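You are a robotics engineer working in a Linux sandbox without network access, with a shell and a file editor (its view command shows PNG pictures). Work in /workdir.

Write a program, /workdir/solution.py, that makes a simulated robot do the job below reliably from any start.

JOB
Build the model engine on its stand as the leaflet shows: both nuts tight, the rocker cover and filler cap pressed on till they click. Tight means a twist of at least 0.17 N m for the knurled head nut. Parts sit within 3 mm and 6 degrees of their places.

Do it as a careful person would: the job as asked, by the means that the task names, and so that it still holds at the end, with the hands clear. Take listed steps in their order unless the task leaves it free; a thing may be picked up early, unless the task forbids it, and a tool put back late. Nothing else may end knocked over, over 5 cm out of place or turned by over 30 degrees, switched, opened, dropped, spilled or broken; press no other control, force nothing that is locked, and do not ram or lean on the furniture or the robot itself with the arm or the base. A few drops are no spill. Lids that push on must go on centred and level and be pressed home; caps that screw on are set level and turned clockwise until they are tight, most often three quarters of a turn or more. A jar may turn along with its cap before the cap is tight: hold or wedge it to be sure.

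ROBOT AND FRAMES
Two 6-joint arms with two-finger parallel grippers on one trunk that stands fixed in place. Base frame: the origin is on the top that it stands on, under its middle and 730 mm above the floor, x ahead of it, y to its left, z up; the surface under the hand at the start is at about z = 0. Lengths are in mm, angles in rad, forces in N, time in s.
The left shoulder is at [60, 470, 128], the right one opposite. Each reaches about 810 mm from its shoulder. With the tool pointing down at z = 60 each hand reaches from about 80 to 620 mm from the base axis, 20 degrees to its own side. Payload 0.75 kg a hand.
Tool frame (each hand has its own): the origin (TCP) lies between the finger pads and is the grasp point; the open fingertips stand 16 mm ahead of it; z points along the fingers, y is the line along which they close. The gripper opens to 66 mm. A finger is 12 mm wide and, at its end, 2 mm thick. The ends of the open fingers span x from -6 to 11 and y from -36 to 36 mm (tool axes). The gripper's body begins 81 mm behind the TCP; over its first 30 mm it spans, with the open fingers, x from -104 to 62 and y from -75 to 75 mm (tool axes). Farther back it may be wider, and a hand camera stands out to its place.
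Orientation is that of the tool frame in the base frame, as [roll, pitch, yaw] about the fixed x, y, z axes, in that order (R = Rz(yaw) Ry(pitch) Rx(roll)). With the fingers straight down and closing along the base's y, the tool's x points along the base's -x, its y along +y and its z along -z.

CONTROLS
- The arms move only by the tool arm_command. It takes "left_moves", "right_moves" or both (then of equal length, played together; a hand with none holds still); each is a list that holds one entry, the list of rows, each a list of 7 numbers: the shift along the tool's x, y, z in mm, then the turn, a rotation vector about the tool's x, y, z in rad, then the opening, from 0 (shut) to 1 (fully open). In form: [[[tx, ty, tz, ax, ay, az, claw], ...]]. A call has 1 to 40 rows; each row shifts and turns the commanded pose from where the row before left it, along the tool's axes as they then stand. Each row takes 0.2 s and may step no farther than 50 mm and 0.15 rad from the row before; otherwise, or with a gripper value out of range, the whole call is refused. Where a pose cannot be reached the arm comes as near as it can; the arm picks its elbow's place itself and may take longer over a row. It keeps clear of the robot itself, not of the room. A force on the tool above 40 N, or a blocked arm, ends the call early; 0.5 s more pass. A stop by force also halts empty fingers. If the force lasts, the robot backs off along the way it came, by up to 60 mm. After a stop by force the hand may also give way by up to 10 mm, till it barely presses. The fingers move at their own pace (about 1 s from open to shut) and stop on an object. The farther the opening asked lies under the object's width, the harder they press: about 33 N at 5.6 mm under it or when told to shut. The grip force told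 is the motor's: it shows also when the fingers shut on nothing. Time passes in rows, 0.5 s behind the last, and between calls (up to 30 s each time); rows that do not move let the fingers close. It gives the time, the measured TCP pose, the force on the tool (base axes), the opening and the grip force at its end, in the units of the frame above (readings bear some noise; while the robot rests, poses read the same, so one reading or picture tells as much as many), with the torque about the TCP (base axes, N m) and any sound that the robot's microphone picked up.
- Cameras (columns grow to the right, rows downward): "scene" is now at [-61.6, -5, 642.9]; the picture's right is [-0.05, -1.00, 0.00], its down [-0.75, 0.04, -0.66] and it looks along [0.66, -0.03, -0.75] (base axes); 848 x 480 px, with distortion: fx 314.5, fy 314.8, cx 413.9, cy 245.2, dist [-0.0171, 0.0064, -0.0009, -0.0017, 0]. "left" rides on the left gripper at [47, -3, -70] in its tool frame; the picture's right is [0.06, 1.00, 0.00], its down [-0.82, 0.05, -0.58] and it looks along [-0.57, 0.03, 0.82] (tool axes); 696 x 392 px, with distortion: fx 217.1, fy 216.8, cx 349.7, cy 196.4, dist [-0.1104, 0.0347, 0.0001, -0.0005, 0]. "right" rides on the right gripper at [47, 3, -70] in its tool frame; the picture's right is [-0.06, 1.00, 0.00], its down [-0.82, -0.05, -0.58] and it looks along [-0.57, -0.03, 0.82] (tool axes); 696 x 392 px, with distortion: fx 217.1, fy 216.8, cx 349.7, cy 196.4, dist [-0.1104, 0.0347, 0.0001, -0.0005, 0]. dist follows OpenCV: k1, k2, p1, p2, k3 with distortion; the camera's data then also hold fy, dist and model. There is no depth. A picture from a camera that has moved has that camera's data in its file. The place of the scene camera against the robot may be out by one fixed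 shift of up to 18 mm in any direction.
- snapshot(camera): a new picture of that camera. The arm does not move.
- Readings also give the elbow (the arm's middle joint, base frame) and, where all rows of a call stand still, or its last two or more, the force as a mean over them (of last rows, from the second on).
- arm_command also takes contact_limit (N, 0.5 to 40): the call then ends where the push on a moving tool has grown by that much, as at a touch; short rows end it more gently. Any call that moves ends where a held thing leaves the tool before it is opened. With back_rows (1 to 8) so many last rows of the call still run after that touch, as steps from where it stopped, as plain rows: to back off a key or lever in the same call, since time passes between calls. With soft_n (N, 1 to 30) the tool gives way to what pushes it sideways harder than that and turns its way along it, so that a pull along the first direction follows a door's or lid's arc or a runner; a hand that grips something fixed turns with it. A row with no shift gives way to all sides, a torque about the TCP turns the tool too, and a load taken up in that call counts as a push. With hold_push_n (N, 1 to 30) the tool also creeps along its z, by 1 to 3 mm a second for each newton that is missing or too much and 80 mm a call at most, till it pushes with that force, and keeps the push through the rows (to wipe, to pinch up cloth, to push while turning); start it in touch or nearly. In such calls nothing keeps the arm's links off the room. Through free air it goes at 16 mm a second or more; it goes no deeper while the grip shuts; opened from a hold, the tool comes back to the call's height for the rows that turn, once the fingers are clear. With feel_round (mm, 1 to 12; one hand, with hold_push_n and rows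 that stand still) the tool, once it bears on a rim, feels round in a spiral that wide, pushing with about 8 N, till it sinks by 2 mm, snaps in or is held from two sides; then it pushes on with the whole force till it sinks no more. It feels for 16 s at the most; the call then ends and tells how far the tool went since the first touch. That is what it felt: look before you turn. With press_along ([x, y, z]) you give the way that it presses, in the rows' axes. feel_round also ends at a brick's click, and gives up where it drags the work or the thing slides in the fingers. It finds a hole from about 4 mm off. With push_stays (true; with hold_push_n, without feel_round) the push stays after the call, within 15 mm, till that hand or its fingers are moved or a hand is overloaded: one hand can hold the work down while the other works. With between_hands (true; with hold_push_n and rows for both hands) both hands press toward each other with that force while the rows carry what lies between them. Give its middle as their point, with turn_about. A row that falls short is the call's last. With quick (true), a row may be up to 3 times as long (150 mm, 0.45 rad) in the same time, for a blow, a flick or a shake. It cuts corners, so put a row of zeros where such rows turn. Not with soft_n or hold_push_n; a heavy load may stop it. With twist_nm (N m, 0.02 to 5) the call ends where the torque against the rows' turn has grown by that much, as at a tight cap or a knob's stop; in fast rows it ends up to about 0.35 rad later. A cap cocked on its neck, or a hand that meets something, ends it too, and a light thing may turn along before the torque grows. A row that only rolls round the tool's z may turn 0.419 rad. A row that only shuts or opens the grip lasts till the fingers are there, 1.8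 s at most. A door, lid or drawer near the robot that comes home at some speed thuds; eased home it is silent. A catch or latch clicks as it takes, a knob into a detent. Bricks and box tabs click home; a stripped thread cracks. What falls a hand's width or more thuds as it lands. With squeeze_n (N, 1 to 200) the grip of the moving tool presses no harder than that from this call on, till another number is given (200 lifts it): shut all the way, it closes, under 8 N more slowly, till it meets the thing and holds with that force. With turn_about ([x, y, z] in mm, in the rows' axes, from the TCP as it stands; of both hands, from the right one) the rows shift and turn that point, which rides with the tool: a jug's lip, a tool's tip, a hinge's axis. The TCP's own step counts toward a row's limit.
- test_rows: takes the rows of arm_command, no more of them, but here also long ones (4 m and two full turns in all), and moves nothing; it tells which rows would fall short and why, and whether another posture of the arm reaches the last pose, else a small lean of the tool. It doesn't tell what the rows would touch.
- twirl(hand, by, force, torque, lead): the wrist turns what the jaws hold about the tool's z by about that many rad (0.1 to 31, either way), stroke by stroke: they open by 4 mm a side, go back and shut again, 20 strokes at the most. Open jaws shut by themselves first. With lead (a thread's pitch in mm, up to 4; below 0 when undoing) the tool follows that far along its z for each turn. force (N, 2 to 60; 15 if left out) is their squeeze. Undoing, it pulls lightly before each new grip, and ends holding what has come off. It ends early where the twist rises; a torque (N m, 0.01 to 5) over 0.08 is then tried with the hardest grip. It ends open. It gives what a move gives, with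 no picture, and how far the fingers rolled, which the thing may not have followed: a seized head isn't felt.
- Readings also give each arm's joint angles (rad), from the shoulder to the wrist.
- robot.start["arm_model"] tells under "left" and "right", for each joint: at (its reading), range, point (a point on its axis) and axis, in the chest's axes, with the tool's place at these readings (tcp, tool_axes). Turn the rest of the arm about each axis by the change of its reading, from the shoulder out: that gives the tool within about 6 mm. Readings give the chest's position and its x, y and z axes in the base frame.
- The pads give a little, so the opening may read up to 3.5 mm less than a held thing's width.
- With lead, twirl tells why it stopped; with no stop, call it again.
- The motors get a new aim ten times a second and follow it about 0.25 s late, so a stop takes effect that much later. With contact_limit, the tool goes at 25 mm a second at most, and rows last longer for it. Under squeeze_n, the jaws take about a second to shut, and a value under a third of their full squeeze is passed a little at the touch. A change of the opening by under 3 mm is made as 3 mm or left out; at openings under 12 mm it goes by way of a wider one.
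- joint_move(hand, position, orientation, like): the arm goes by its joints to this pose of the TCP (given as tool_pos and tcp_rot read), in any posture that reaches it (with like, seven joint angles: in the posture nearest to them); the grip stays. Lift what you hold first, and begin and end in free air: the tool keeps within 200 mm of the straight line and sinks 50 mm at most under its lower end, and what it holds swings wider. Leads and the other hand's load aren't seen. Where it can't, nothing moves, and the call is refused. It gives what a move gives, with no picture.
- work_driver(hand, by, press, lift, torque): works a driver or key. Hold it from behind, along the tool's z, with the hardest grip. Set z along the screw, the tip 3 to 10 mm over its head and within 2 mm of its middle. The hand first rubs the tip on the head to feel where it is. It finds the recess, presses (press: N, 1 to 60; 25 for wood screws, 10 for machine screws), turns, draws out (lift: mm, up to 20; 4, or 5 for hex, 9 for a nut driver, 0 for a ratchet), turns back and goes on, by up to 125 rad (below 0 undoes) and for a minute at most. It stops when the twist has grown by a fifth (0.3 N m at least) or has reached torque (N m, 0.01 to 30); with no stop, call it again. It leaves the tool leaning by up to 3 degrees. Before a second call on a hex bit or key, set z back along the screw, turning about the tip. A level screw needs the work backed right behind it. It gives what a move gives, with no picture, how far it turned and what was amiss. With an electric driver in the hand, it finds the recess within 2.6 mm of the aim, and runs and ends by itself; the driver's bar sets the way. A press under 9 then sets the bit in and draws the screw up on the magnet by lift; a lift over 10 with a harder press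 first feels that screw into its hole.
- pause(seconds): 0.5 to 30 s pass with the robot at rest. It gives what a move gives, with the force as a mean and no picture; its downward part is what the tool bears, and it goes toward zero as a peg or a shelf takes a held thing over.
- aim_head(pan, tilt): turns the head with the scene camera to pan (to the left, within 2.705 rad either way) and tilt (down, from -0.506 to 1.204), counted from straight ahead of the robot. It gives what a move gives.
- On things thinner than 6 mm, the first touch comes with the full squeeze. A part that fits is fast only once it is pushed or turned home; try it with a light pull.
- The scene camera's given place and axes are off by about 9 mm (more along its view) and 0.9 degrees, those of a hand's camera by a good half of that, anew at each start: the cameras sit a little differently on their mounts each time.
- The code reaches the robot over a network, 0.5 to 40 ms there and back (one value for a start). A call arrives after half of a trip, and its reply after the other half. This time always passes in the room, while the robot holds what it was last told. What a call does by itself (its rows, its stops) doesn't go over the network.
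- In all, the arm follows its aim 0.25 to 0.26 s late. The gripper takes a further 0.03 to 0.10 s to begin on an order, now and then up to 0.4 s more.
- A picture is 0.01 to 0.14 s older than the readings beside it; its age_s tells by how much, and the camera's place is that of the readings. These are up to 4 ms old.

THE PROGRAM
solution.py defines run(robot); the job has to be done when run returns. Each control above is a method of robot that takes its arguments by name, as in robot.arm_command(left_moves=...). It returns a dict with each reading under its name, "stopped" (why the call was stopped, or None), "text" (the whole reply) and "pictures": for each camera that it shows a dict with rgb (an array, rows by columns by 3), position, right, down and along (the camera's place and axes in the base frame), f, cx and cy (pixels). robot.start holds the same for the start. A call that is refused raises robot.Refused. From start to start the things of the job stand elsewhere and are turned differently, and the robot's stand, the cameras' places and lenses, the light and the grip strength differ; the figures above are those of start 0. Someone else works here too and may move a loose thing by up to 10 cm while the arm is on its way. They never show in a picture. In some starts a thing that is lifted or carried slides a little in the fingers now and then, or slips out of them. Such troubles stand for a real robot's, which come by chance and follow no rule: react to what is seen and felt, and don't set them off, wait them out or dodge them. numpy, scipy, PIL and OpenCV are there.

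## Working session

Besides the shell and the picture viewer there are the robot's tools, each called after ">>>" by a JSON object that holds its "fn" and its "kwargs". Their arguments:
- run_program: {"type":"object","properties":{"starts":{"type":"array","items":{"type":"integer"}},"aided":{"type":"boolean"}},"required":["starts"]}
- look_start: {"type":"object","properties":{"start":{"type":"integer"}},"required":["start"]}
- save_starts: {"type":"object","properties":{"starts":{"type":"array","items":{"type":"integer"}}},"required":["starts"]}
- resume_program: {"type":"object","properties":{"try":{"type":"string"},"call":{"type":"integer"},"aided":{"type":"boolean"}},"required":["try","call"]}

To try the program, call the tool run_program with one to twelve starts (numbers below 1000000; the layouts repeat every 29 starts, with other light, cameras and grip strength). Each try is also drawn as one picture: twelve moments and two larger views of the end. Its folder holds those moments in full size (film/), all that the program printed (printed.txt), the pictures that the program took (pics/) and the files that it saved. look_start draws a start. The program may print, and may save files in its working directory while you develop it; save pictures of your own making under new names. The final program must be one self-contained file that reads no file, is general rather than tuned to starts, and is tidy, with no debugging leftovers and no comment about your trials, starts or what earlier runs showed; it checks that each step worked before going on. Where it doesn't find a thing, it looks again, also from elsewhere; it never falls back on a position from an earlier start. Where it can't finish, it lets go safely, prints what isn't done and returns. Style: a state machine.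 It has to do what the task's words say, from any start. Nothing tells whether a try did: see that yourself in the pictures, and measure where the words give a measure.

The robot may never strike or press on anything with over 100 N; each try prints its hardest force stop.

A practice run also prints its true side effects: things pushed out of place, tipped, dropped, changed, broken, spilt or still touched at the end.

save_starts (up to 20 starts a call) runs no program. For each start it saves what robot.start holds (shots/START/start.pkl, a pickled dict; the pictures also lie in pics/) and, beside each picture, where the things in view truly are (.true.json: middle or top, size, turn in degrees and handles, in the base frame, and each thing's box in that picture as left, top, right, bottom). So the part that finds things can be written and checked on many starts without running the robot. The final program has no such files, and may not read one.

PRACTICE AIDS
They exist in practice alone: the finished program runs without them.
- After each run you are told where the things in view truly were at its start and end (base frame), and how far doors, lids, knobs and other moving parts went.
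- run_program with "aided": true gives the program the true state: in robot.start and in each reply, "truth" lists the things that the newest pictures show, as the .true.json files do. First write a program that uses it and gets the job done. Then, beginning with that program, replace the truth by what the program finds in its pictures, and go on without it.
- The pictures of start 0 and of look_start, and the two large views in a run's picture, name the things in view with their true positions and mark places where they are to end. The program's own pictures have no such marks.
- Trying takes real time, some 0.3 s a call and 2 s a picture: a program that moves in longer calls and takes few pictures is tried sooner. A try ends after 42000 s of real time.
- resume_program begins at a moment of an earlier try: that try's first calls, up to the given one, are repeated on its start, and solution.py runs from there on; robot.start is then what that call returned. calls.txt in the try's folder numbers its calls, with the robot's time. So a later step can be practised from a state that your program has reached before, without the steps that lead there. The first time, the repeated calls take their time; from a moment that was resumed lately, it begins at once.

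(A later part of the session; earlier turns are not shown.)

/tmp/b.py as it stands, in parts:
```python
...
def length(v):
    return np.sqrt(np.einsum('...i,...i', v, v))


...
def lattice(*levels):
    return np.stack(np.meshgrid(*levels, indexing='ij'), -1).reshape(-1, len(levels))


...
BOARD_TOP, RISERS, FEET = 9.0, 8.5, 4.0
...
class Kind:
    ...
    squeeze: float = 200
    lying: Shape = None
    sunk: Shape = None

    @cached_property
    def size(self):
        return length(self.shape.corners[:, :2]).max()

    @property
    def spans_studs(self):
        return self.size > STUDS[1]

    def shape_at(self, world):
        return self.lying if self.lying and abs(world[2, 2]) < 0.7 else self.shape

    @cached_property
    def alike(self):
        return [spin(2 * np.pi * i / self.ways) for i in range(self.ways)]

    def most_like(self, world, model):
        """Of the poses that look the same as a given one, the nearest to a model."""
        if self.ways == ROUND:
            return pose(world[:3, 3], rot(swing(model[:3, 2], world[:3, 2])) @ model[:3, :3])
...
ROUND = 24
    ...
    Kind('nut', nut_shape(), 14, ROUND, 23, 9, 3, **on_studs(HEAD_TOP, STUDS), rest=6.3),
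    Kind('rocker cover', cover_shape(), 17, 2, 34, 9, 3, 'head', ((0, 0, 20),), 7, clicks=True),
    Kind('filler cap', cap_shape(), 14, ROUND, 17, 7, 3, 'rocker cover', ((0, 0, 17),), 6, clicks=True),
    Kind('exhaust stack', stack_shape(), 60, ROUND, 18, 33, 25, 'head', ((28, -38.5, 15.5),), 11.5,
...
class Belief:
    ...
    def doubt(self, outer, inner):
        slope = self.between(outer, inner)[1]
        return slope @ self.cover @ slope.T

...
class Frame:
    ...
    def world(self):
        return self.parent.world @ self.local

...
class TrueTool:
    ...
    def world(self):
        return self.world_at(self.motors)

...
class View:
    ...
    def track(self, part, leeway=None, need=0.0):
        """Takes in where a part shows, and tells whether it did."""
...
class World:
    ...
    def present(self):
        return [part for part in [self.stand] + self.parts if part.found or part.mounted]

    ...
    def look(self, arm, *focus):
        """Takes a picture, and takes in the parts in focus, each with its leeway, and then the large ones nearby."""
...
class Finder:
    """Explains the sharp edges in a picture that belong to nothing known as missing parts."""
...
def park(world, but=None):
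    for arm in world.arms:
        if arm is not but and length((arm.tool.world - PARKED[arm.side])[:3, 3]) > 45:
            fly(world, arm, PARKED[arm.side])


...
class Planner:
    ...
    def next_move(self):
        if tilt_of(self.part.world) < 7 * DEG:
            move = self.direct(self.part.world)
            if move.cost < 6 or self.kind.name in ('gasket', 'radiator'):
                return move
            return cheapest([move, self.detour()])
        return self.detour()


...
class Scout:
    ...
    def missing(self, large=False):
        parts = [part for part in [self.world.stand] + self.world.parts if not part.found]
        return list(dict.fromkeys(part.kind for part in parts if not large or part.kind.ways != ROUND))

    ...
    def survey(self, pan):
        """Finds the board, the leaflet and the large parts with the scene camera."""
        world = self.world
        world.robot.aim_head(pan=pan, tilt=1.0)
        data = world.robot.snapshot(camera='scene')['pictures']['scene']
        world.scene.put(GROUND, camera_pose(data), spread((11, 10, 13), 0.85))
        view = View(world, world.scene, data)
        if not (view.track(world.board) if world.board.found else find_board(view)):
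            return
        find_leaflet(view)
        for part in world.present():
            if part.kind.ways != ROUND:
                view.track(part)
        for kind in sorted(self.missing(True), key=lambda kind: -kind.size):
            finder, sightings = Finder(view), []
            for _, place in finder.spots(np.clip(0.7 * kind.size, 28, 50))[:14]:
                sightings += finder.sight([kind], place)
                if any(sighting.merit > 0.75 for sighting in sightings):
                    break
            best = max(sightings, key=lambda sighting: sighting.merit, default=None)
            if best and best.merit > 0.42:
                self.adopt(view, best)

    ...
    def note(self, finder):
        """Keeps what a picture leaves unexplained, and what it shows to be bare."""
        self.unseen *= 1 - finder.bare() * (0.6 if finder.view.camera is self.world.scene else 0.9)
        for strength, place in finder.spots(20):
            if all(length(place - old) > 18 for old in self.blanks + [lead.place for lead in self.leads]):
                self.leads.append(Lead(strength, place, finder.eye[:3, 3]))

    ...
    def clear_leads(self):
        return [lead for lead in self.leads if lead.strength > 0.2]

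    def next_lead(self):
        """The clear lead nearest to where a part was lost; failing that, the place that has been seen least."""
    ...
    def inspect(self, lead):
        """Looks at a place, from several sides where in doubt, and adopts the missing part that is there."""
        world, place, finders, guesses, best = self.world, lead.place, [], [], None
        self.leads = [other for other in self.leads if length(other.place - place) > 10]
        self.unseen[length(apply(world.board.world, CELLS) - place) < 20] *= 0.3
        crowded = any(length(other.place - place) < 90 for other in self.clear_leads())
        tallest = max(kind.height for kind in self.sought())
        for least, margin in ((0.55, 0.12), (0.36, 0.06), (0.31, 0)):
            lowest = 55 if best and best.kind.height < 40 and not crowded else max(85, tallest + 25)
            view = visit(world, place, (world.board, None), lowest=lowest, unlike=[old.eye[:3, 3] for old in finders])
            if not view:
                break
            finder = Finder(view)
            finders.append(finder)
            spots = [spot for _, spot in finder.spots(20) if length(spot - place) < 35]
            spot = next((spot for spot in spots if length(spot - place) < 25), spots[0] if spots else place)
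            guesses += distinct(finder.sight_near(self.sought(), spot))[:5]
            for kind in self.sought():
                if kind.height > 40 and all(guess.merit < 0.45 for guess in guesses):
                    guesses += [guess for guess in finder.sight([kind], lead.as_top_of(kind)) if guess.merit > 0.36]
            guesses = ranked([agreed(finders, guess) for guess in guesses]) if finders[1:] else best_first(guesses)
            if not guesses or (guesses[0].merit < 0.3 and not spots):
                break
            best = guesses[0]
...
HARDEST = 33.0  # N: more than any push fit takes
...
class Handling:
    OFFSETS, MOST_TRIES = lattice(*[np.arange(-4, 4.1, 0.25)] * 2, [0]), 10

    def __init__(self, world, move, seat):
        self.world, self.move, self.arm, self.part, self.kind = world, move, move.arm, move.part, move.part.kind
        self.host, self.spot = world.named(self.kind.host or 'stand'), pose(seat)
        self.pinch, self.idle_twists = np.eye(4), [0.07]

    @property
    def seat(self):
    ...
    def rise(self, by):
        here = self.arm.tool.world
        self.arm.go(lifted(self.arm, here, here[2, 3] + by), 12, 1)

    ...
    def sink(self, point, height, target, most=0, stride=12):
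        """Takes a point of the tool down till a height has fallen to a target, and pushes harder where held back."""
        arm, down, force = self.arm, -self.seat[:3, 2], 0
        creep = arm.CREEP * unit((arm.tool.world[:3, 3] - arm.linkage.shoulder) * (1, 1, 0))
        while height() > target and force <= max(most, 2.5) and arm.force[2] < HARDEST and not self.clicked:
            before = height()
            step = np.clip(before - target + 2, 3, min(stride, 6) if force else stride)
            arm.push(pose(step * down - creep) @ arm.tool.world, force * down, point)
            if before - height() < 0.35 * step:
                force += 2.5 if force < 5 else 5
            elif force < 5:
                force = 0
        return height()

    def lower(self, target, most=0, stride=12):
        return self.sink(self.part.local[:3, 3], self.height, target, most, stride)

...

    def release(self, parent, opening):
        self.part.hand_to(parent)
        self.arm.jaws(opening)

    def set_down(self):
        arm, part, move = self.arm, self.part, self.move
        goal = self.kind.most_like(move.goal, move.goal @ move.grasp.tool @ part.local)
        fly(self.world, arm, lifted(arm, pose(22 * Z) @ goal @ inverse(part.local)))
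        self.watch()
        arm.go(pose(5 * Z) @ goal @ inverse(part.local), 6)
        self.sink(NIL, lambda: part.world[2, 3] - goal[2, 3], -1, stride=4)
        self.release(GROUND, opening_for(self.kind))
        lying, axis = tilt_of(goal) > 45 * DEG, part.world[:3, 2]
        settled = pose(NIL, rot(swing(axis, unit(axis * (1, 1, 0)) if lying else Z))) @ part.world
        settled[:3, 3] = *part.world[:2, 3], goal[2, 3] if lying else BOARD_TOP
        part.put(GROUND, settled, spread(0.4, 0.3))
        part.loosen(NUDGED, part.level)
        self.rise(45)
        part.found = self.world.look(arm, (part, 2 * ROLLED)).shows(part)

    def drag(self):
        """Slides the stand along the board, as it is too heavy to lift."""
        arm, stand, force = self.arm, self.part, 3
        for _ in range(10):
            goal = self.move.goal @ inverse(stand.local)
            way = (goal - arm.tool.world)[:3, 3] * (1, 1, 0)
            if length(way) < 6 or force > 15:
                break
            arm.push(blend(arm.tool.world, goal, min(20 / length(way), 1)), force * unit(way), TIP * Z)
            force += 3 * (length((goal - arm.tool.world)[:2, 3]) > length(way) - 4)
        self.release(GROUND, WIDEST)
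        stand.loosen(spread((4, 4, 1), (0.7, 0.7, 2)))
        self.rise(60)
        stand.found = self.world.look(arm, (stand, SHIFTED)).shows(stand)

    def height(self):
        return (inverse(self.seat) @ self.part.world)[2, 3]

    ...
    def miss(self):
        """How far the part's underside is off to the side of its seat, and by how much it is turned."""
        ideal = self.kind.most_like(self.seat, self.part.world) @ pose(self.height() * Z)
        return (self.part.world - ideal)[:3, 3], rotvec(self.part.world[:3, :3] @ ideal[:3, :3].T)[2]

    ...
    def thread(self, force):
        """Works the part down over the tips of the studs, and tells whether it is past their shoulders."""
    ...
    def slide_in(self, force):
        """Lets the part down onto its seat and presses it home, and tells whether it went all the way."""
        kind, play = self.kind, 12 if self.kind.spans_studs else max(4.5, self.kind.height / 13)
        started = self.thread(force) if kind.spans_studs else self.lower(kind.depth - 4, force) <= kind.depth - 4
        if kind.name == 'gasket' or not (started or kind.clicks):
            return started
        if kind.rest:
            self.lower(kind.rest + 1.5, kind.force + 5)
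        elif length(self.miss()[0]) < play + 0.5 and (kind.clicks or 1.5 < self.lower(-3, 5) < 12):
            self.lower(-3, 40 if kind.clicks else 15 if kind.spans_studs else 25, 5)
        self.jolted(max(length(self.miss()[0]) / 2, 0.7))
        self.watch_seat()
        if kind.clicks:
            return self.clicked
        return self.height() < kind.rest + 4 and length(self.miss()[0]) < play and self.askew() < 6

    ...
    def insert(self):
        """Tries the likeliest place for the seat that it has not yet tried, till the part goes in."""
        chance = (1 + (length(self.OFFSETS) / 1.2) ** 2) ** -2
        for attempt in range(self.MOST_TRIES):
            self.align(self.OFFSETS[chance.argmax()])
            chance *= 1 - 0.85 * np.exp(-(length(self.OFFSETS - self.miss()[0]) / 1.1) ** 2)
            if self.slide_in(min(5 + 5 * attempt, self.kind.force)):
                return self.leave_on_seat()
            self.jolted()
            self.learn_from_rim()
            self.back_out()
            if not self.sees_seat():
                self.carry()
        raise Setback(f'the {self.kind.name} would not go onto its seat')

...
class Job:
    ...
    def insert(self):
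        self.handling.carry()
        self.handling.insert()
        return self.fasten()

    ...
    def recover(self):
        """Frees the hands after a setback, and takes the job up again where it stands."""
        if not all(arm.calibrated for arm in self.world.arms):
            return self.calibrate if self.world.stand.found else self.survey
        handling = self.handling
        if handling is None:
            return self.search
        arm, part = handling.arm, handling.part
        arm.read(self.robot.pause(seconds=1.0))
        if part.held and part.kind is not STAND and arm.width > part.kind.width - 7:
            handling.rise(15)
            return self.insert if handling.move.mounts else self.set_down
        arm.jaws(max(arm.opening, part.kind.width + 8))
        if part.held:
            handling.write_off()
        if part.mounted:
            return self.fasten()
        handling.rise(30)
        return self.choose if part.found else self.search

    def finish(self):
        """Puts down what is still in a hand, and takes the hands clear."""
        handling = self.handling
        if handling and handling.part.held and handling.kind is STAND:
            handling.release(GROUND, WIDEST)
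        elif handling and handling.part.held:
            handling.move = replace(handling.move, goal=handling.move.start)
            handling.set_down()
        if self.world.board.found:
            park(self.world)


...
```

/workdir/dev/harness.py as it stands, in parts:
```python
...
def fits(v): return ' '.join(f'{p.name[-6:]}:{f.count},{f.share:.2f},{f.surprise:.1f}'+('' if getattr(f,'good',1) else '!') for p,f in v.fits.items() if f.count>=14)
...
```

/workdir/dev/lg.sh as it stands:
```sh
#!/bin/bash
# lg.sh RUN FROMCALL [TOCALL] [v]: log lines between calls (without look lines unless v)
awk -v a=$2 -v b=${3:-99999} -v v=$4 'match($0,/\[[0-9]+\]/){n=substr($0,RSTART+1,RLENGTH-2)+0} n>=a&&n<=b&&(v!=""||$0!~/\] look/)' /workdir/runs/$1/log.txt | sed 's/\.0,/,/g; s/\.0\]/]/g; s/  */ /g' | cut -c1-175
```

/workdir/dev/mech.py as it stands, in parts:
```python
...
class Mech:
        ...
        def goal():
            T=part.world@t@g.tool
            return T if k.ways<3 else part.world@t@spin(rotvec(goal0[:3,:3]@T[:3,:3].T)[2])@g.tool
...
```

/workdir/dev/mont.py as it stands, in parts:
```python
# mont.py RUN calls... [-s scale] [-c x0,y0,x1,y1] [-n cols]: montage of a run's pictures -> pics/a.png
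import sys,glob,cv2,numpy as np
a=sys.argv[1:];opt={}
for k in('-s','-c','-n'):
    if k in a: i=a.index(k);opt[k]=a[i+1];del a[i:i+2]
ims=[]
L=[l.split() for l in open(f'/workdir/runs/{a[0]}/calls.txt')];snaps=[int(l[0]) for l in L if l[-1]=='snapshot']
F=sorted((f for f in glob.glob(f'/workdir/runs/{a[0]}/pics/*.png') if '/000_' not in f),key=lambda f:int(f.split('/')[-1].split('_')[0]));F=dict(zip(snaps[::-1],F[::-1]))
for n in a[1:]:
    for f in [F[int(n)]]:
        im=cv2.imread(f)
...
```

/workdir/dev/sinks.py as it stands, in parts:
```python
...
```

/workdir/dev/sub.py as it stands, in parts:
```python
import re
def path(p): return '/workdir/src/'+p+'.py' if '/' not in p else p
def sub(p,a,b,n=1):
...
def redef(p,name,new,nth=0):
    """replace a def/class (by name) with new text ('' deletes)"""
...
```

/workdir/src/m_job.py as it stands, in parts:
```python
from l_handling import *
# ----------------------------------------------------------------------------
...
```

```bash
cd /workdir; dev/lg.sh 039_start121 55 110 v | cut -c1-140 | head -50; python3 dev/mont.py 039_start121 29 66 70 75 -c 2
```

```text
 [56] look r board:48,0.84,0.5
 sight [('exhaust stack', 0, 0.63), ('exhaust stack', 0, 0.6), ('exhaust stack', 180, 0.22), ('exhaust stack', 0, 0.15)]
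 ADOPT exhaust stack 0.63 True me [ 382.8 -416.6 39.2] z9.2 y3.4 T0.0 | true [382, -416, 39] [9, 69] y-176.0 T0
 inspect [547.1 326.3 16.7]
 [59] look l board:56,0.91,0.7 diator:62,0.60,2.8
 sight [('piston', 90, 0.31), ('piston', 90, 0.26), ('piston', 90, 0.23), ('piston', 90, 0.18)]
 [61] look l board:49,0.90,0.4 diator:111,0.77,2.1
 inspect [ 481.4 -121.9 14.8]
 [64] look r board:50,0.71,0.6 stand:71,0.83,0.7 block:147,0.01,0.1! head:129,0.73,2.3
 inspect [497.5 -3.8 14.9]
 [67] look l board:49,0.33,3.3! stand:115,0.93,0.6 block:142,0.05,0.2!
 sight [('piston', 0, 0.09)]
 [70] look r board:49,0.21,0.1! block:99,0.06,0.8! gasket:84,0.84,0.7
 sight [('piston', 0, 0.11), ('piston', 0, 0.04)]
 [72] look r board:110,0.82,0.8 block:161,0.08,0.5!
 sight [('piston', 0, 0.09), ('piston', 0, 0.09), ('piston', 0, 0.06), ('piston', 0, 0.06)]
 inspect [523.5 12.2 15. ]
 [74] look r board:35,0.44,0.3 block:49,0.08,0.6! gasket:169,0.87,1.1
 sight [('piston', 0, 0.13), ('piston', 0, 0.08)]
 [77] look l board:30,0.51,0.8 block:179,0.03,0.4!
 sight [('piston', 0, 0.09), ('piston', 0, 0.08), ('piston', 0, 0.07)]
 [79] look l board:110,0.84,1.7 block:119,0.03,0.2! gasket:50,0.92,1.3
 sight [('piston', 90, 0.13), ('piston', 90, 0.1), ('piston', 0, 0.09), ('piston', 0, 0.09)]
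 [81] look s board:281,0.78,0.4 stand:348,0.81,0.4 diator:136,0.63,0.6 block:272,0.17,0.1! gasket:224,0.89,0.3 head:302,0.85,0.2 cover:120,0
 inspect [519.4 78.4 15.1]
 [83] look l board:33,0.65,0.8 block:124,0.04,0.2!
 sight [('piston', 0, 0.3), ('piston', 180, 0.27), ('piston', 90, 0.24), ('piston', 90, 0.24)]
 [86] look r board:38,0.29,0.3! gasket:174,0.86,0.4
 sight [('piston', 0, 0.18), ('piston', 180, 0.13), ('piston', 90, 0.11), ('piston', 90, 0.11)]
 [89] look l board:74,0.83,1.1 gasket:130,0.86,1.5
 inspect [519.5 -37.8 14.9]
 [91] look l board:50,0.41,3.2 stand:15,0.99,3.1 block:267,0.06,0.3!
 sight [('piston', 0, 0.1), ('piston', 0, 0.09)]
 [94] look r board:35,0.52,0.5 block:119,0.05,0.3!
 sight [('piston', 0, 0.1), ('piston', 0, 0.06), ('piston', 0, 0.05), ('piston', 0, 0.04)]
 [96] look r board:110,0.80,0.6 block:244,0.03,0.2!
 inspect [487.5 -33.8 14.9]
 [98] look r board:57,0.30,4.3! block:143,0.06,1.4!
 sight [('piston', 0, 0.1)]
 [100] look r board:56,0.69,0.4 stand:43,0.86,0.9 block:178,0.04,0.4! head:257,0.77,0.6
 sight [('piston', 0, 0.15), ('piston', 0, 0.14), ('piston', 0, 0.13), ('piston', 180, 0.08)]
 [103] look l board:92,0.73,1.0 block:227,0.03,0.1!
 sight [('piston', 0, 0.13), ('piston', 0, 0.12), ('piston', 0, 0.12), ('piston', 0, 0.1)]
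 inspect [507.5 64.4 15. ]
 [105] look l board:38,0.36,1.3! block:80,0.02,0.3!
 sight [('piston', 0, 0.32), ('piston', 90, 0.27), ('piston', 180, 0.26), ('piston', 90, 0.25)]
 [108] look r board:48,0.39,0.6! gasket:197,0.85,0.4
 sight [('piston', 90, 0.26), ('piston', 90, 0.16), ('piston', 0, 0.15), ('piston', 90, 0.14)]Traceback (most recent call last):
  File "/workdir/dev/mont.py", line 12, in <module>
    if '-c' in opt: x0,y0,x1,y1=map(int,opt['-c'].split(','));im=im[y0:y1,x0:x1]
                    ^^^^^^^^^^^
ValueError: not enough values to unpack (expected 4, got 1)
```

```bash
cd /workdir; cat > /tmp/e.py <<'E'
import sys; sys.path.insert(0,'/workdir/dev')
from sub import *
sub('k_scout','''                view.track(part)
        for kind in sorted(self.missing(True)''','''                view.track(part)
        self.find_large(view)

    def find_large(self, view):
        for kind in sorted(self.missing(True)''')
redef('k_scout','search','''
    def notice_absent(self, view):
        """Takes a loose part as missing where a picture should show it well and does not."""
        absent = [part for part, fit in view.fits.items() if part in self.world.present() and not part.mounted
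                  and fit.count > 100 and fit.share < 0.2]
        for part in absent:
            part.found = False
        return bool(absent)

    def overview(self):
        park(self.world)
        view = self.world.look(None, (self.world.board, None))
        self.notice_absent(view)
        self.find_large(view)
        self.note(Finder(view))

    def search(self, most):
        """Inspects so many places at most, till no part is missing, and all clear leads while one is in doubt."""
        self.leads, self.blanks, self.doubtful, overviews = [], [], {}, 0
        self.unseen[:] = 1
        for _ in range(most + 1 + most // 5):
            if not self.missing() and not (self.doubtful and self.clear_leads()):
                break
            if len(self.blanks) >= 5 * overviews:
                self.overview()
                overviews += 1
            else:
                self.inspect(self.next_lead())
''')
sub('k_scout','''            if not view:
                break
            finder = Finder(view)''','''            if not view:
                break
            if self.notice_absent(view):
                self.leads.append(lead)
                return self.overview()
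            finder = Finder(view)''')
# click parts
sub('c_kit',"((0, 0, 20),), 7, clicks=True)","((0, 0, 20),), 7, force=20, clicks=True)")
sub('c_kit',"((0, 0, 17),), 6, clicks=True)","((0, 0, 17),), 6, force=20, clicks=True)")
sub('l_handling',"arm.force[2] < HARDEST and not self.clicked:","arm.force[2] < HARDEST and not self.clicked:\n            if force and self.skidded:\n                break")
sub('l_handling','''    def release(self''','''    @property
    def skidded(self):
        """Whether a small part is sliding off the rim of its seat, where a harder push would tip it in the fingers."""
        return (self.part.held and self.move.mounts and not self.kind.spans_studs
                and self.height() > self.kind.depth - 2.5 and length(self.miss()[0]) > 2.4)

    def release(self''')
sub('l_handling','''        started = self.thread(force) if kind.spans_studs else self.lower(kind.depth - 4, force) <= kind.depth - 4
        if kind.name == 'gasket' or not (started or kind.clicks):
            return started''','''        if kind.spans_studs:
            started = self.thread(force)
        else:
            started = self.lower(kind.depth - 4, force) <= kind.depth - (2.5 if kind.clicks else 4) or self.clicked
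        if kind.name == 'gasket' or not started:
            return started''')
sub('l_handling','''            if self.slide_in(min(5 + 5 * attempt, self.kind.force)):''','''            if self.slide_in(min(5 * (attempt + (not self.kind.clicks)), self.kind.force)):''')
sub('l_handling',"settled[:3, 3] = *part.world[:2, 3], goal[2, 3] if lying else BOARD_TOP","settled[:3, 3] = *part.world[:2, 3], goal[2, 3] if lying else min(goal[2, 3], BOARD_TOP)")
sub('l_handling',"OFFSETS, MOST_TRIES = lattice(*[np.arange(-4, 4.1, 0.25)] * 2, [0]), 10","OFFSETS = lattice(*[np.arange(-4, 4.1, 0.25)] * 2, [0])")
sub('l_handling',"for attempt in range(self.MOST_TRIES):","for attempt in range(4 if self.kind.clicks else 7 if self.kind.ways == ROUND else 10):")
sub('l_handling','''    def drag(self):''','''    def turn_back(self):
        """Changes the move, so that the part goes back to where it was taken from."""
        self.move = replace(self.move, goal=self.move.start, mounts=False)

    def drag(self):''')
sub('m_job','''            handling.move = replace(handling.move, goal=handling.move.start)
''','''            handling.turn_back()
''')
sub('m_job','''            handling.rise(15)
''','''            handling.rise(15)
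            if part.kind.ways == ROUND or (self.setbacks % 2 == 0 and not part.kind.has_holder):
                handling.turn_back()
''')
sub('c_kit','''    def shape_at(self''','''    @property
    def has_holder(self):
        return self.name in ('gasket', 'radiator')

    def shape_at(self''')
sub('j_plan',"self.kind.name in ('gasket', 'radiator')","self.kind.has_holder")
E
python3 /tmp/e.py; OMP_NUM_THREADS=1 python3 dev/t_plan.py 26; python3 dev/build.py final /tmp/b.py; for k in filter stack cleaner; do python3 dev/sinks.py $k '03[4-9]*'; done
```

```text
26
lines 2810 unused [] long []
034_start118 a0.6 3.7/0.9/2 1.7/1.0/22 1.6/0.9/21 1.6/1.0/12 1.5/1.2/20 1.1/1.5/27 0.9/1.7/30 0.3/2.1/29 -0.1/2.1/33
034_start145 a0.3 5.2/0.2/1 0.0/0.7/14 0.0/1.0/15 -0.0/1.2/16
035_start120 a0.7 4.9/0.9/2 4.1/0.9/14 4.0/1.1/16 4.0/1.3/12 4.0/1.5/16 3.6/2.1/20 -4.6/2.8/17
035_start147 a0.4 5.4/0.8/1 1.3/0.5/21 1.2/0.5/19 1.2/0.9/21
036_start123 a0.7 5.6/1.4/3 4.9/0.9/14 -3.2/0.2/5
036_start127 a0.2 6.8/0.8/1 6.8/0.8/-0 1.2/0.7/2 0.6/0.5/6 0.5/0.6/14
037_start117 a0.6 6.6/0.7/2 4.4/0.8/2 -2.1/0.6/6 -2.1/0.6/5 -2.1/0.9/10 -2.2/1.0/13
037_start122 a0.4 5.4/0.7/1 0.7/0.6/12 0.7/0.6/11 0.6/0.7/12 0.6/0.7/13
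038_start117 a0.5 5.1/0.7/2 0.8/0.4/7 0.8/0.6/12 0.7/0.7/12 0.8/0.8/12
038_start122 a0.4 6.9/0.6/2 4.9/0.8/1 0.8/0.2/8 0.7/0.4/11 0.8/0.4/11 0.6/0.7/17
039_start121 a1.0 5.4/0.8/2 1.5/0.3/8 1.5/0.2/10 1.5/0.2/11 1.4/0.4/13
039_start126 a0.9 3.8/1.3/0 -1.3/1.2/11 -1.3/1.3/12 -1.3/1.2/12 -1.3/1.2/14
039_start132 a0.5 4.9/0.0/2 0.2/0.6/9 0.1/0.6/8 0.0/0.9/14 0.1/1.0/17
039_start144 a0.5 4.6/0.6/1 1.5/0.6/13 1.5/0.8/13 1.4/1.0/17
034_start145 a0.6 6.2/0.9/0 0.9/2.0/10 0.9/2.9/12 1.0/3.3/15
035_start120 a0.7 9.6/1.1/1 6.6/0.9/2 0.0/1.2/11 0.0/1.4/11 0.2/1.5/14
035_start147 a0.5 4.6/0.9/2 0.3/1.1/13 0.3/1.3/15 0.3/1.3/16
036_start123 a1.0 8.3/0.1/2 7.3/0.6/0 0.3/0.8/6 0.3/0.9/6 0.4/1.0/9
038_start117 a0.4 7.5/0.6/2 1.3/0.8/12 1.3/1.0/12 1.3/1.3/15 1.2/1.8/14
038_start122 a0.8 15.1/1.1/1 11.7/0.6/2 9.6/0.9/1 6.5/0.9/2 1.7/0.4/6 1.8/0.3/8 1.8/0.2/8 1.9/0.4/10 1.9/0.5/4 1.9/0.8/6 2.0/1.1/10 2.0/1.4/15 2.0/1.9/17 1.9/2.2/23 -1.1/3.4/26 -2.2/4.4/27
039_start126 a0.6 7.9/0.9/1 7.4/0.9/1 0.5/0.8/7 0.5/1.2/8 0.5/1.3/10 0.6/1.6/11
039_start132 a0.7 4.3/0.4/2 0.6/0.1/10 0.7/0.3/9 0.7/0.4/11 0.7/0.6/12
039_start144 a0.5 10.3/0.9/3 8.8/0.3/2 6.3/0.4/1 -1.0/1.1/6 -1.0/1.2/5 -0.9/1.3/6 -0.6/1.4/8
034_start145 a0.4 4.1/0.8/1 -0.5/1.5/4 -0.6/2.4/3 -1.0/4.0/9
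035_start120 a0.6 4.9/0.8/1 -0.0/0.6/4 0.1/0.7/5 0.1/0.8/8
035_start147 a0.4 2.7/0.4/2 -0.6/1.8/12 -0.6/2.0/11 -0.6/2.1/15
036_start123 a0.5 3.1/1.2/2 -0.2/1.0/14 -0.3/1.1/12 -0.3/1.1/15
038_start117 a0.5 7.7/1.3/2 4.9/1.1/0 0.8/0.7/5 0.9/0.6/7 1.0/0.5/9 1.0/0.2/11
038_start122 a0.8 2.2/0.6/2 0.1/1.0/14 0.2/1.1/16 0.3/1.2/18
039_start126 a0.3 5.1/0.6/1 -0.0/0.4/4 0.1/0.0/6 0.1/0.1/9 0.3/0.3/11
039_start132 a0.7 4.9/0.5/2 0.3/0.9/10 0.3/1.0/9 0.2/1.2/9 0.2/1.4/13
039_start144 a0.1 5.5/0.7/2 -0.6/1.6/12 -0.9/2.6/9 -1.1/3.5/12 -1.2/3.9/14
```

>>> {"fn": "run_program", "kwargs": {"starts": [119,124,125,128,133,135,138,140], "aided": true}}

```text
start 119: the program ran to its end; ended at 1166 s after 944 calls; force stops 0; side effects: none; picture: runs/040_start119/film.png
truly, at the start (base frame, mm): engine display stand middle [369.0, 9.0, 70.0], turned -172.0 degrees; model engine block middle [469.0, 160.0, 30.0], turned -90.0 degrees; model piston middle [245.0, 139.0, 21.0], turned 84.0 degrees; model piston middle [267.0, 264.0, 21.0], turned 144.0 degrees; model piston middle [509.0, 283.0, 21.0], turned -93.0 degrees; model piston middle [424.0, 352.0, 12.0], turned 82.0 degrees; model head gasket middle [384.0, 160.0, 19.0], turned -90.0 degrees; model cylinder head middle [454.0, -257.0, 28.0], turned -90.0 degrees; model air cleaner middle [271.0, -395.0, 18.0], turned -105.0 degrees; model exhaust stack middle [257.0, -315.0, 39.0], turned 117.0 degrees; model radiator core middle [444.0, 278.0, 54.0], turned -90.0 degrees; model oil filter middle [379.0, 352.0, 17.0], turned 121.0 degrees; knurled head nut middle [432.0, -418.0, 16.0], turned 9.0 degrees; knurled head nut middle [374.0, -169.0, 16.0], turned -173.0 degrees; model rocker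 cover middle [201.0, -320.0, 21.0], turned 103.0 degrees; model filler cap middle [211.0, -40.0, 16.0], turned -85.0 degrees
truly, at the end (base frame, mm): engine display stand middle [353.0, -36.0, 70.0], turned 169.0 degrees; model engine block middle [346.0, -34.0, 74.0], turned 169.0 degrees; model piston middle [309.0, -27.0, 82.0], turned 136.0 degrees; model piston middle [334.0, -31.0, 75.0], turned 170.0 degrees; model piston middle [382.0, -41.0, 82.0], turned -103.0 degrees; model piston middle [358.0, -36.0, 75.0], turned 45.0 degrees; model head gasket middle [345.0, -34.0, 96.0], turned -11.0 degrees; model cylinder head middle [345.0, -38.0, 116.0], turned 169.0 degrees; model air cleaner middle [337.0, -77.0, 134.0], turned -42.0 degrees; model exhaust stack middle [326.0, 9.0, 143.0], turned 152.0 degrees; model radiator core middle [441.0, -53.0, 70.0], turned -11.0 degrees; model oil filter middle [405.0, -3.0, 42.0], turned 64.0 degrees; knurled head nut middle [291.0, -24.0, 124.0], turned 69.0 degrees; knurled head nut middle [401.0, -45.0, 124.0], turned 173.0 degrees; model rocker cover middle [346.0, -34.0, 129.0], turned -11.0 degrees; model filler cap middle [346.0, -34.0, 141.0], turned 159.0 degrees
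LEFT [] stopped in row 6 (left hand): the held thing left the tool; the commanded pose is now the measured one

start 124: the program ran to its end; ended at 1239 s after 1098 calls; force stops 0; side effects: none; picture: runs/040_start124/film.png
truly, at the start (base frame, mm): engine display stand middle [362.0, -39.0, 70.0], turned -90.0 degrees; model engine block middle [467.0, 125.0, 30.0], turned 85.0 degrees; model piston middle [403.0, 349.0, 12.0], turned 107.0 degrees; model piston middle [203.0, 161.0, 21.0], turned 36.0 degrees; model piston middle [465.0, 324.0, 21.0], turned 96.0 degrees; model piston middle [219.0, 260.0, 21.0], turned -129.0 degrees; model head gasket middle [392.0, 165.0, 19.0], turned -90.0 degrees; model cylinder head middle [461.0, -252.0, 28.0], turned -90.0 degrees; model air cleaner middle [236.0, -68.0, 18.0], turned 119.0 degrees; model exhaust stack middle [248.0, -338.0, 39.0], turned -129.0 degrees; model radiator core middle [452.0, 283.0, 54.0], turned -90.0 degrees; model oil filter middle [549.0, 289.0, 10.0], turned 103.0 degrees; knurled head nut middle [407.0, -351.0, 16.0], turned 11.0 degrees; knurled head nut middle [347.0, -220.0, 16.0], turned -17.0 degrees; model rocker cover middle [286.0, -394.0, 21.0], turned 2.0 degrees; model filler cap middle [455.0, -360.0, 16.0], turned 136.0 degrees
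truly, at the end (base frame, mm): engine display stand middle [362.0, -39.0, 70.0], turned -90.0 degrees; model engine block middle [362.0, -48.0, 74.0], turned 90.0 degrees; model head gasket middle [362.0, -47.0, 96.0], turned -90.0 degrees; model cylinder head middle [366.0, -48.0, 116.0], turned -90.0 degrees; model air cleaner middle [406.0, -48.0, 134.0], turned 90.0 degrees; model exhaust stack middle [324.0, -76.0, 143.0], turned -103.0 degrees; model radiator core middle [362.0, 49.0, 70.0], turned -90.0 degrees; model oil filter middle [321.0, 4.0, 42.0], turned -76.0 degrees; knurled head nut middle [362.0, -103.0, 124.0], turned 43.0 degrees; knurled head nut middle [362.0, 9.0, 124.0], turned 3.0 degrees; model rocker cover middle [362.0, -48.0, 129.0], turned 90.0 degrees; model filler cap middle [362.0, -48.0, 142.0], turned -176.0 degrees; silicone tub middle [647.0, 443.0, 50.0], turned -76.0 degrees; yellow resin bottle middle [677.0, -477.0, 63.0], turned -98.0 degrees; engine project board middle [362.0, -47.0, 12.0], turned -90.0 degrees; teal resin bottle middle [647.0, -572.0, 63.0], turned -118.0 degrees
LEFT [] the filler cap would not go onto its seat

start 125: the program ran to its end; ended at 1247 s after 1215 calls; force stops 0; side effects: rocker cover is still touched; picture: runs/040_start125/film.png
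truly, at the start (base frame, mm): engine display stand middle [362.0, -39.0, 70.0], turned -90.0 degrees; model engine block middle [477.0, 165.0, 30.0], turned -90.0 degrees; model piston middle [279.0, 264.0, 21.0], turned -113.0 degrees; model piston middle [406.0, 360.0, 10.0], turned -177.0 degrees; model piston middle [177.0, 125.0, 10.0], turned 82.0 degrees; model piston middle [277.0, 40.0, 21.0], turned 155.0 degrees; model head gasket middle [392.0, 165.0, 19.0], turned -90.0 degrees; model cylinder head middle [461.0, -252.0, 28.0], turned -90.0 degrees; model air cleaner middle [365.0, -426.0, 18.0], turned 12.0 degrees; model exhaust stack middle [415.0, -423.0, 39.0], turned 21.0 degrees; model radiator core middle [452.0, 283.0, 54.0], turned -90.0 degrees; model oil filter middle [291.0, 211.0, 26.0], turned 175.0 degrees; knurled head nut middle [225.0, 21.0, 16.0], turned -80.0 degrees; knurled head nut middle [487.0, -416.0, 16.0], turned 138.0 degrees; model rocker cover middle [258.0, -331.0, 21.0], turned 41.0 degrees; model filler cap middle [275.0, -63.0, 16.0], turned -123.0 degrees
truly, at the end (base frame, mm): engine display stand middle [370.0, -39.0, 70.0], turned -85.0 degrees; model engine block middle [371.0, -47.0, 74.0], turned 95.0 degrees; model head gasket middle [370.0, -46.0, 96.0], turned -85.0 degrees; model cylinder head middle [374.0, -47.0, 116.0], turned -85.0 degrees; model air cleaner middle [365.0, -426.0, 18.0], turned 12.0 degrees; model exhaust stack middle [415.0, -423.0, 39.0], turned 21.0 degrees; model radiator core middle [362.0, 50.0, 70.0], turned -85.0 degrees; model oil filter middle [325.0, 1.0, 42.0], turned 47.0 degrees; knurled head nut middle [366.0, 9.0, 124.0], turned -72.0 degrees; knurled head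 nut middle [375.0, -103.0, 124.0], turned 153.0 degrees; model rocker cover middle [382.0, -32.0, 152.0], turned 95.0 degrees; model filler cap middle [275.0, -63.0, 16.0], turned -123.0 degrees; engine project board middle [362.0, -47.0, 12.0], turned -90.0 degrees; engine leaflet middle [629.0, -51.0, 133.0], turned -91.0 degrees; silicone tub middle [647.0, 443.0, 50.0], turned -76.0 degrees
LEFT ['rocker cover', 'filler cap', 'exhaust stack', 'air cleaner'] the rocker cover would not go onto its seat

start 128: the program ran to its end; ended at 1120 s after 1084 calls; force stops 0; side effects: none; picture: runs/040_start128/film.png
truly, at the start (base frame, mm): engine display stand middle [362.0, -39.0, 70.0], turned -90.0 degrees; model engine block middle [477.0, 165.0, 30.0], turned -90.0 degrees; model piston middle [305.0, 117.0, 21.0], turned 11.0 degrees; model piston middle [177.0, 23.0, 10.0], turned 90.0 degrees; model piston middle [274.0, 351.0, 12.0], turned -11.0 degrees; model piston middle [263.0, 225.0, 21.0], turned -23.0 degrees; model head gasket middle [392.0, 165.0, 19.0], turned -90.0 degrees; model cylinder head middle [461.0, -252.0, 28.0], turned -90.0 degrees; model air cleaner middle [361.0, -433.0, 16.0], turned 13.0 degrees; model exhaust stack middle [305.0, -350.0, 39.0], turned 23.0 degrees; model radiator core middle [452.0, 283.0, 54.0], turned -90.0 degrees; model oil filter middle [254.0, -30.0, 26.0], turned 171.0 degrees; knurled head nut middle [274.0, 44.0, 16.0], turned -1.0 degrees; knurled head nut middle [209.0, -73.0, 16.0], turned -118.0 degrees; model rocker cover middle [445.0, -383.0, 21.0], turned -151.0 degrees; model filler cap middle [286.0, -408.0, 16.0], turned 92.0 degrees
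truly, at the end (base frame, mm): engine display stand middle [363.0, -37.0, 70.0], turned -87.0 degrees; model engine block middle [364.0, -45.0, 74.0], turned 93.0 degrees; model head gasket middle [362.0, -44.0, 96.0], turned -87.0 degrees; model cylinder head middle [366.0, -44.0, 116.0], turned -87.0 degrees; model air cleaner middle [406.0, -42.0, 134.0], turned 139.0 degrees; model exhaust stack middle [326.0, -74.0, 143.0], turned 60.0 degrees; model radiator core middle [358.0, 52.0, 70.0], turned -88.0 degrees; model oil filter middle [319.0, 5.0, 42.0], turned 129.0 degrees; knurled head nut middle [366.0, -101.0, 124.0], turned 13.0 degrees; knurled head nut middle [360.0, 11.0, 124.0], turned -109.0 degrees; model rocker cover middle [363.0, -44.0, 129.0], turned -87.0 degrees; model filler cap middle [363.0, -44.0, 141.0], turned 96.0 degrees; silicone tub middle [647.0, 443.0, 50.0], turned -76.0 degrees; yellow resin bottle middle [677.0, -477.0, 63.0], turned -98.0 degrees; engine project board middle [362.0, -47.0, 12.0], turned -90.0 degrees; teal resin bottle middle [647.0, -572.0, 63.0], turned -118.0 degrees
LEFT []

start 133: the program ran to its end; ended at 1148 s after 1015 calls; force stops 0; side effects: none; picture: runs/040_start133/film.png
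truly, at the start (base frame, mm): engine display stand middle [346.0, -30.0, 70.0], turned -92.0 degrees; model engine block middle [468.0, 170.0, 30.0], turned -92.0 degrees; model piston middle [342.0, 306.0, 21.0], turned 32.0 degrees; model piston middle [370.0, 370.0, 10.0], turned -5.0 degrees; model piston middle [289.0, 335.0, 21.0], turned -77.0 degrees; model piston middle [260.0, 127.0, 21.0], turned -171.0 degrees; model head gasket middle [383.0, 173.0, 19.0], turned -92.0 degrees; model cylinder head middle [438.0, -247.0, 28.0], turned -92.0 degrees; model air cleaner middle [310.0, -360.0, 18.0], turned 86.0 degrees; model exhaust stack middle [349.0, -417.0, 39.0], turned 67.0 degrees; model radiator core middle [447.0, 288.0, 54.0], turned -92.0 degrees; model oil filter middle [243.0, 73.0, 26.0], turned -164.0 degrees; knurled head nut middle [199.0, -303.0, 16.0], turned 3.0 degrees; knurled head nut middle [429.0, -375.0, 16.0], turned 12.0 degrees; model rocker cover middle [227.0, -34.0, 21.0], turned -15.0 degrees; model filler cap middle [311.0, -267.0, 16.0], turned 48.0 degrees
truly, at the end (base frame, mm): engine display stand middle [351.0, -24.0, 70.0], turned -88.0 degrees; model engine block middle [351.0, -31.0, 74.0], turned 92.0 degrees; model head gasket middle [351.0, -31.0, 96.0], turned -88.0 degrees; model cylinder head middle [354.0, -32.0, 116.0], turned -88.0 degrees; model air cleaner middle [395.0, -31.0, 134.0], turned 86.0 degrees; model exhaust stack middle [314.0, -62.0, 143.0], turned 115.0 degrees; model radiator core middle [347.0, 65.0, 70.0], turned -88.0 degrees; model oil filter middle [308.0, 18.0, 42.0], turned 154.0 degrees; knurled head nut middle [349.0, 24.0, 124.0], turned -40.0 degrees; knurled head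 nut middle [353.0, -88.0, 124.0], turned 64.0 degrees; model rocker cover middle [351.0, -33.0, 129.0], turned -88.0 degrees; model filler cap middle [351.0, -33.0, 141.0], turned 66.0 degrees; yellow resin bottle middle [677.0, -477.0, 63.0], turned -98.0 degrees; teal resin bottle middle [647.0, -572.0, 63.0], turned -118.0 degrees; engine project board middle [346.0, -38.0, 12.0], turned -92.0 degrees; silicone tub middle [647.0, 443.0, 50.0], turned -76.0 degrees
LEFT []

start 135: the program ran to its end; ended at 1145 s after 1010 calls; force stops 0; side effects: none; picture: runs/040_start135/film.png
truly, at the start (base frame, mm): engine display stand middle [343.0, -36.0, 70.0], turned -90.0 degrees; model engine block middle [460.0, 181.0, 30.0], turned -94.0 degrees; model piston middle [321.0, 363.0, 10.0], turned -179.0 degrees; model piston middle [237.0, 47.0, 21.0], turned 92.0 degrees; model piston middle [281.0, 312.0, 21.0], turned -112.0 degrees; model piston middle [205.0, 11.0, 21.0], turned -70.0 degrees; model head gasket middle [374.0, 168.0, 19.0], turned -90.0 degrees; model cylinder head middle [440.0, -249.0, 28.0], turned -90.0 degrees; model air cleaner middle [332.0, -419.0, 18.0], turned -113.0 degrees; model exhaust stack middle [437.0, -401.0, 39.0], turned 8.0 degrees; model radiator core middle [434.0, 286.0, 54.0], turned -90.0 degrees; model oil filter middle [199.0, 231.0, 26.0], turned 52.0 degrees; knurled head nut middle [198.0, 59.0, 16.0], turned 108.0 degrees; knurled head nut middle [267.0, -352.0, 16.0], turned 5.0 degrees; model rocker cover middle [340.0, -224.0, 21.0], turned -90.0 degrees; model filler cap middle [212.0, -313.0, 16.0], turned 72.0 degrees
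truly, at the end (base frame, mm): engine display stand middle [341.0, -35.0, 70.0], turned -90.0 degrees; model engine block middle [341.0, -42.0, 74.0], turned 91.0 degrees; model head gasket middle [340.0, -42.0, 96.0], turned -90.0 degrees; model cylinder head middle [344.0, -43.0, 116.0], turned -90.0 degrees; model air cleaner middle [385.0, -43.0, 134.0], turned -94.0 degrees; model exhaust stack middle [303.0, -71.0, 143.0], turned 58.0 degrees; model radiator core middle [340.0, 54.0, 70.0], turned -90.0 degrees; model oil filter middle [299.0, 9.0, 42.0], turned -58.0 degrees; knurled head nut middle [341.0, 13.0, 124.0], turned 118.0 degrees; knurled head nut middle [341.0, -99.0, 124.0], turned 20.0 degrees; model rocker cover middle [341.0, -43.0, 129.0], turned 91.0 degrees; model filler cap middle [341.0, -43.0, 141.0], turned 88.0 degrees; engine project board middle [343.0, -44.0, 12.0], turned -90.0 degrees; yellow resin bottle middle [677.0, -477.0, 63.0], turned -98.0 degrees; teal resin bottle middle [647.0, -572.0, 63.0], turned -118.0 degrees; silicone tub middle [647.0, 443.0, 50.0], turned -76.0 degrees
LEFT []

start 138: the program ran to its end; ended at 971 s after 884 calls; force stops 0; side effects: none; picture: runs/040_start138/film.png
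truly, at the start (base frame, mm): engine display stand middle [280.0, -39.0, 70.0], turned -23.0 degrees; model engine block middle [458.0, 161.0, 30.0], turned -88.0 degrees; model piston middle [411.0, 320.0, 21.0], turned 144.0 degrees; model piston middle [346.0, 293.0, 21.0], turned 3.0 degrees; model piston middle [236.0, 267.0, 21.0], turned -137.0 degrees; model piston middle [246.0, 96.0, 21.0], turned -65.0 degrees; model head gasket middle [373.0, 158.0, 19.0], turned -88.0 degrees; model cylinder head middle [454.0, -256.0, 28.0], turned -88.0 degrees; model air cleaner middle [505.0, -368.0, 18.0], turned -154.0 degrees; model exhaust stack middle [350.0, -278.0, 39.0], turned 97.0 degrees; model radiator core middle [430.0, 278.0, 54.0], turned -88.0 degrees; model oil filter middle [266.0, 352.0, 17.0], turned -85.0 degrees; knurled head nut middle [284.0, -280.0, 16.0], turned -111.0 degrees; knurled head nut middle [189.0, -314.0, 10.0], turned -69.0 degrees; model rocker cover middle [334.0, -431.0, 21.0], turned 156.0 degrees; model filler cap middle [299.0, -351.0, 16.0], turned 57.0 degrees
truly, at the end (base frame, mm): engine display stand middle [272.0, -40.0, 70.0], turned -19.0 degrees; model engine block middle [281.0, -42.0, 74.0], turned 161.0 degrees; model piston middle [316.0, -54.0, 82.0], turned -30.0 degrees; model piston middle [292.0, -46.0, 75.0], turned -3.0 degrees; model piston middle [245.0, -30.0, 82.0], turned -116.0 degrees; model piston middle [269.0, -38.0, 75.0], turned -40.0 degrees; model head gasket middle [280.0, -42.0, 96.0], turned -19.0 degrees; model cylinder head middle [282.0, -39.0, 116.0], turned -20.0 degrees; model air cleaner middle [295.0, -1.0, 134.0], turned -144.0 degrees; model exhaust stack middle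 [295.0, -88.0, 143.0], turned 126.0 degrees; model radiator core middle [189.0, -10.0, 70.0], turned -19.0 degrees; model oil filter middle [217.0, -64.0, 42.0], turned 115.0 degrees; knurled head nut middle [227.0, -24.0, 124.0], turned -80.0 degrees; knurled head nut middle [333.0, -61.0, 124.0], turned 82.0 degrees; model rocker cover middle [281.0, -42.0, 129.0], turned 160.0 degrees; model filler cap middle [281.0, -42.0, 141.0], turned 112.0 degrees
LEFT []

start 140: the program ran to its end; ended at 1253 s after 1098 calls; force stops 0; side effects: none; picture: runs/040_start140/film.png
truly, at the start (base frame, mm): engine display stand middle [300.0, -32.0, 70.0], turned 128.0 degrees; model engine block middle [475.0, 137.0, 30.0], turned 94.0 degrees; model piston middle [481.0, 236.0, 21.0], turned -15.0 degrees; model piston middle [485.0, 320.0, 21.0], turned -22.0 degrees; model piston middle [375.0, 285.0, 21.0], turned 40.0 degrees; model piston middle [306.0, 317.0, 21.0], turned -97.0 degrees; model head gasket middle [392.0, 165.0, 19.0], turned -90.0 degrees; model cylinder head middle [461.0, -252.0, 28.0], turned -90.0 degrees; model air cleaner middle [228.0, -331.0, 18.0], turned 44.0 degrees; model exhaust stack middle [333.0, -376.0, 39.0], turned -180.0 degrees; model radiator core middle [452.0, 283.0, 54.0], turned -90.0 degrees; model oil filter middle [206.0, 179.0, 26.0], turned 82.0 degrees; knurled head nut middle [311.0, -247.0, 16.0], turned 93.0 degrees; knurled head nut middle [424.0, -352.0, 16.0], turned -4.0 degrees; model rocker cover middle [378.0, -265.0, 21.0], turned -91.0 degrees; model filler cap middle [405.0, -437.0, 10.0], turned -4.0 degrees
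truly, at the end (base frame, mm): engine display stand middle [288.0, -40.0, 70.0], turned 131.0 degrees; model engine block middle [283.0, -35.0, 74.0], turned 131.0 degrees; model piston middle [275.0, -26.0, 75.0], turned -36.0 degrees; model piston middle [258.0, -7.0, 83.0], turned -38.0 degrees; model piston middle [291.0, -44.0, 76.0], turned 5.0 degrees; model piston middle [308.0, -63.0, 82.0], turned -113.0 degrees; model head gasket middle [282.0, -34.0, 96.0], turned -49.0 degrees; model cylinder head middle [280.0, -36.0, 116.0], turned 131.0 degrees; model air cleaner middle [250.0, -63.0, 134.0], turned 56.0 degrees; model exhaust stack middle [292.0, 13.0, 143.0], turned -137.0 degrees; model radiator core middle [347.0, -107.0, 70.0], turned -48.0 degrees; model oil filter middle [349.0, -46.0, 42.0], turned -173.0 degrees; knurled head nut middle [320.0, -76.0, 124.0], turned 114.0 degrees; knurled head nut middle [246.0, 8.0, 124.0], turned 30.0 degrees; model rocker cover middle [283.0, -34.0, 129.0], turned -49.0 degrees; model filler cap middle [283.0, -34.0, 141.0], turned 136.0 degrees
LEFT []
```

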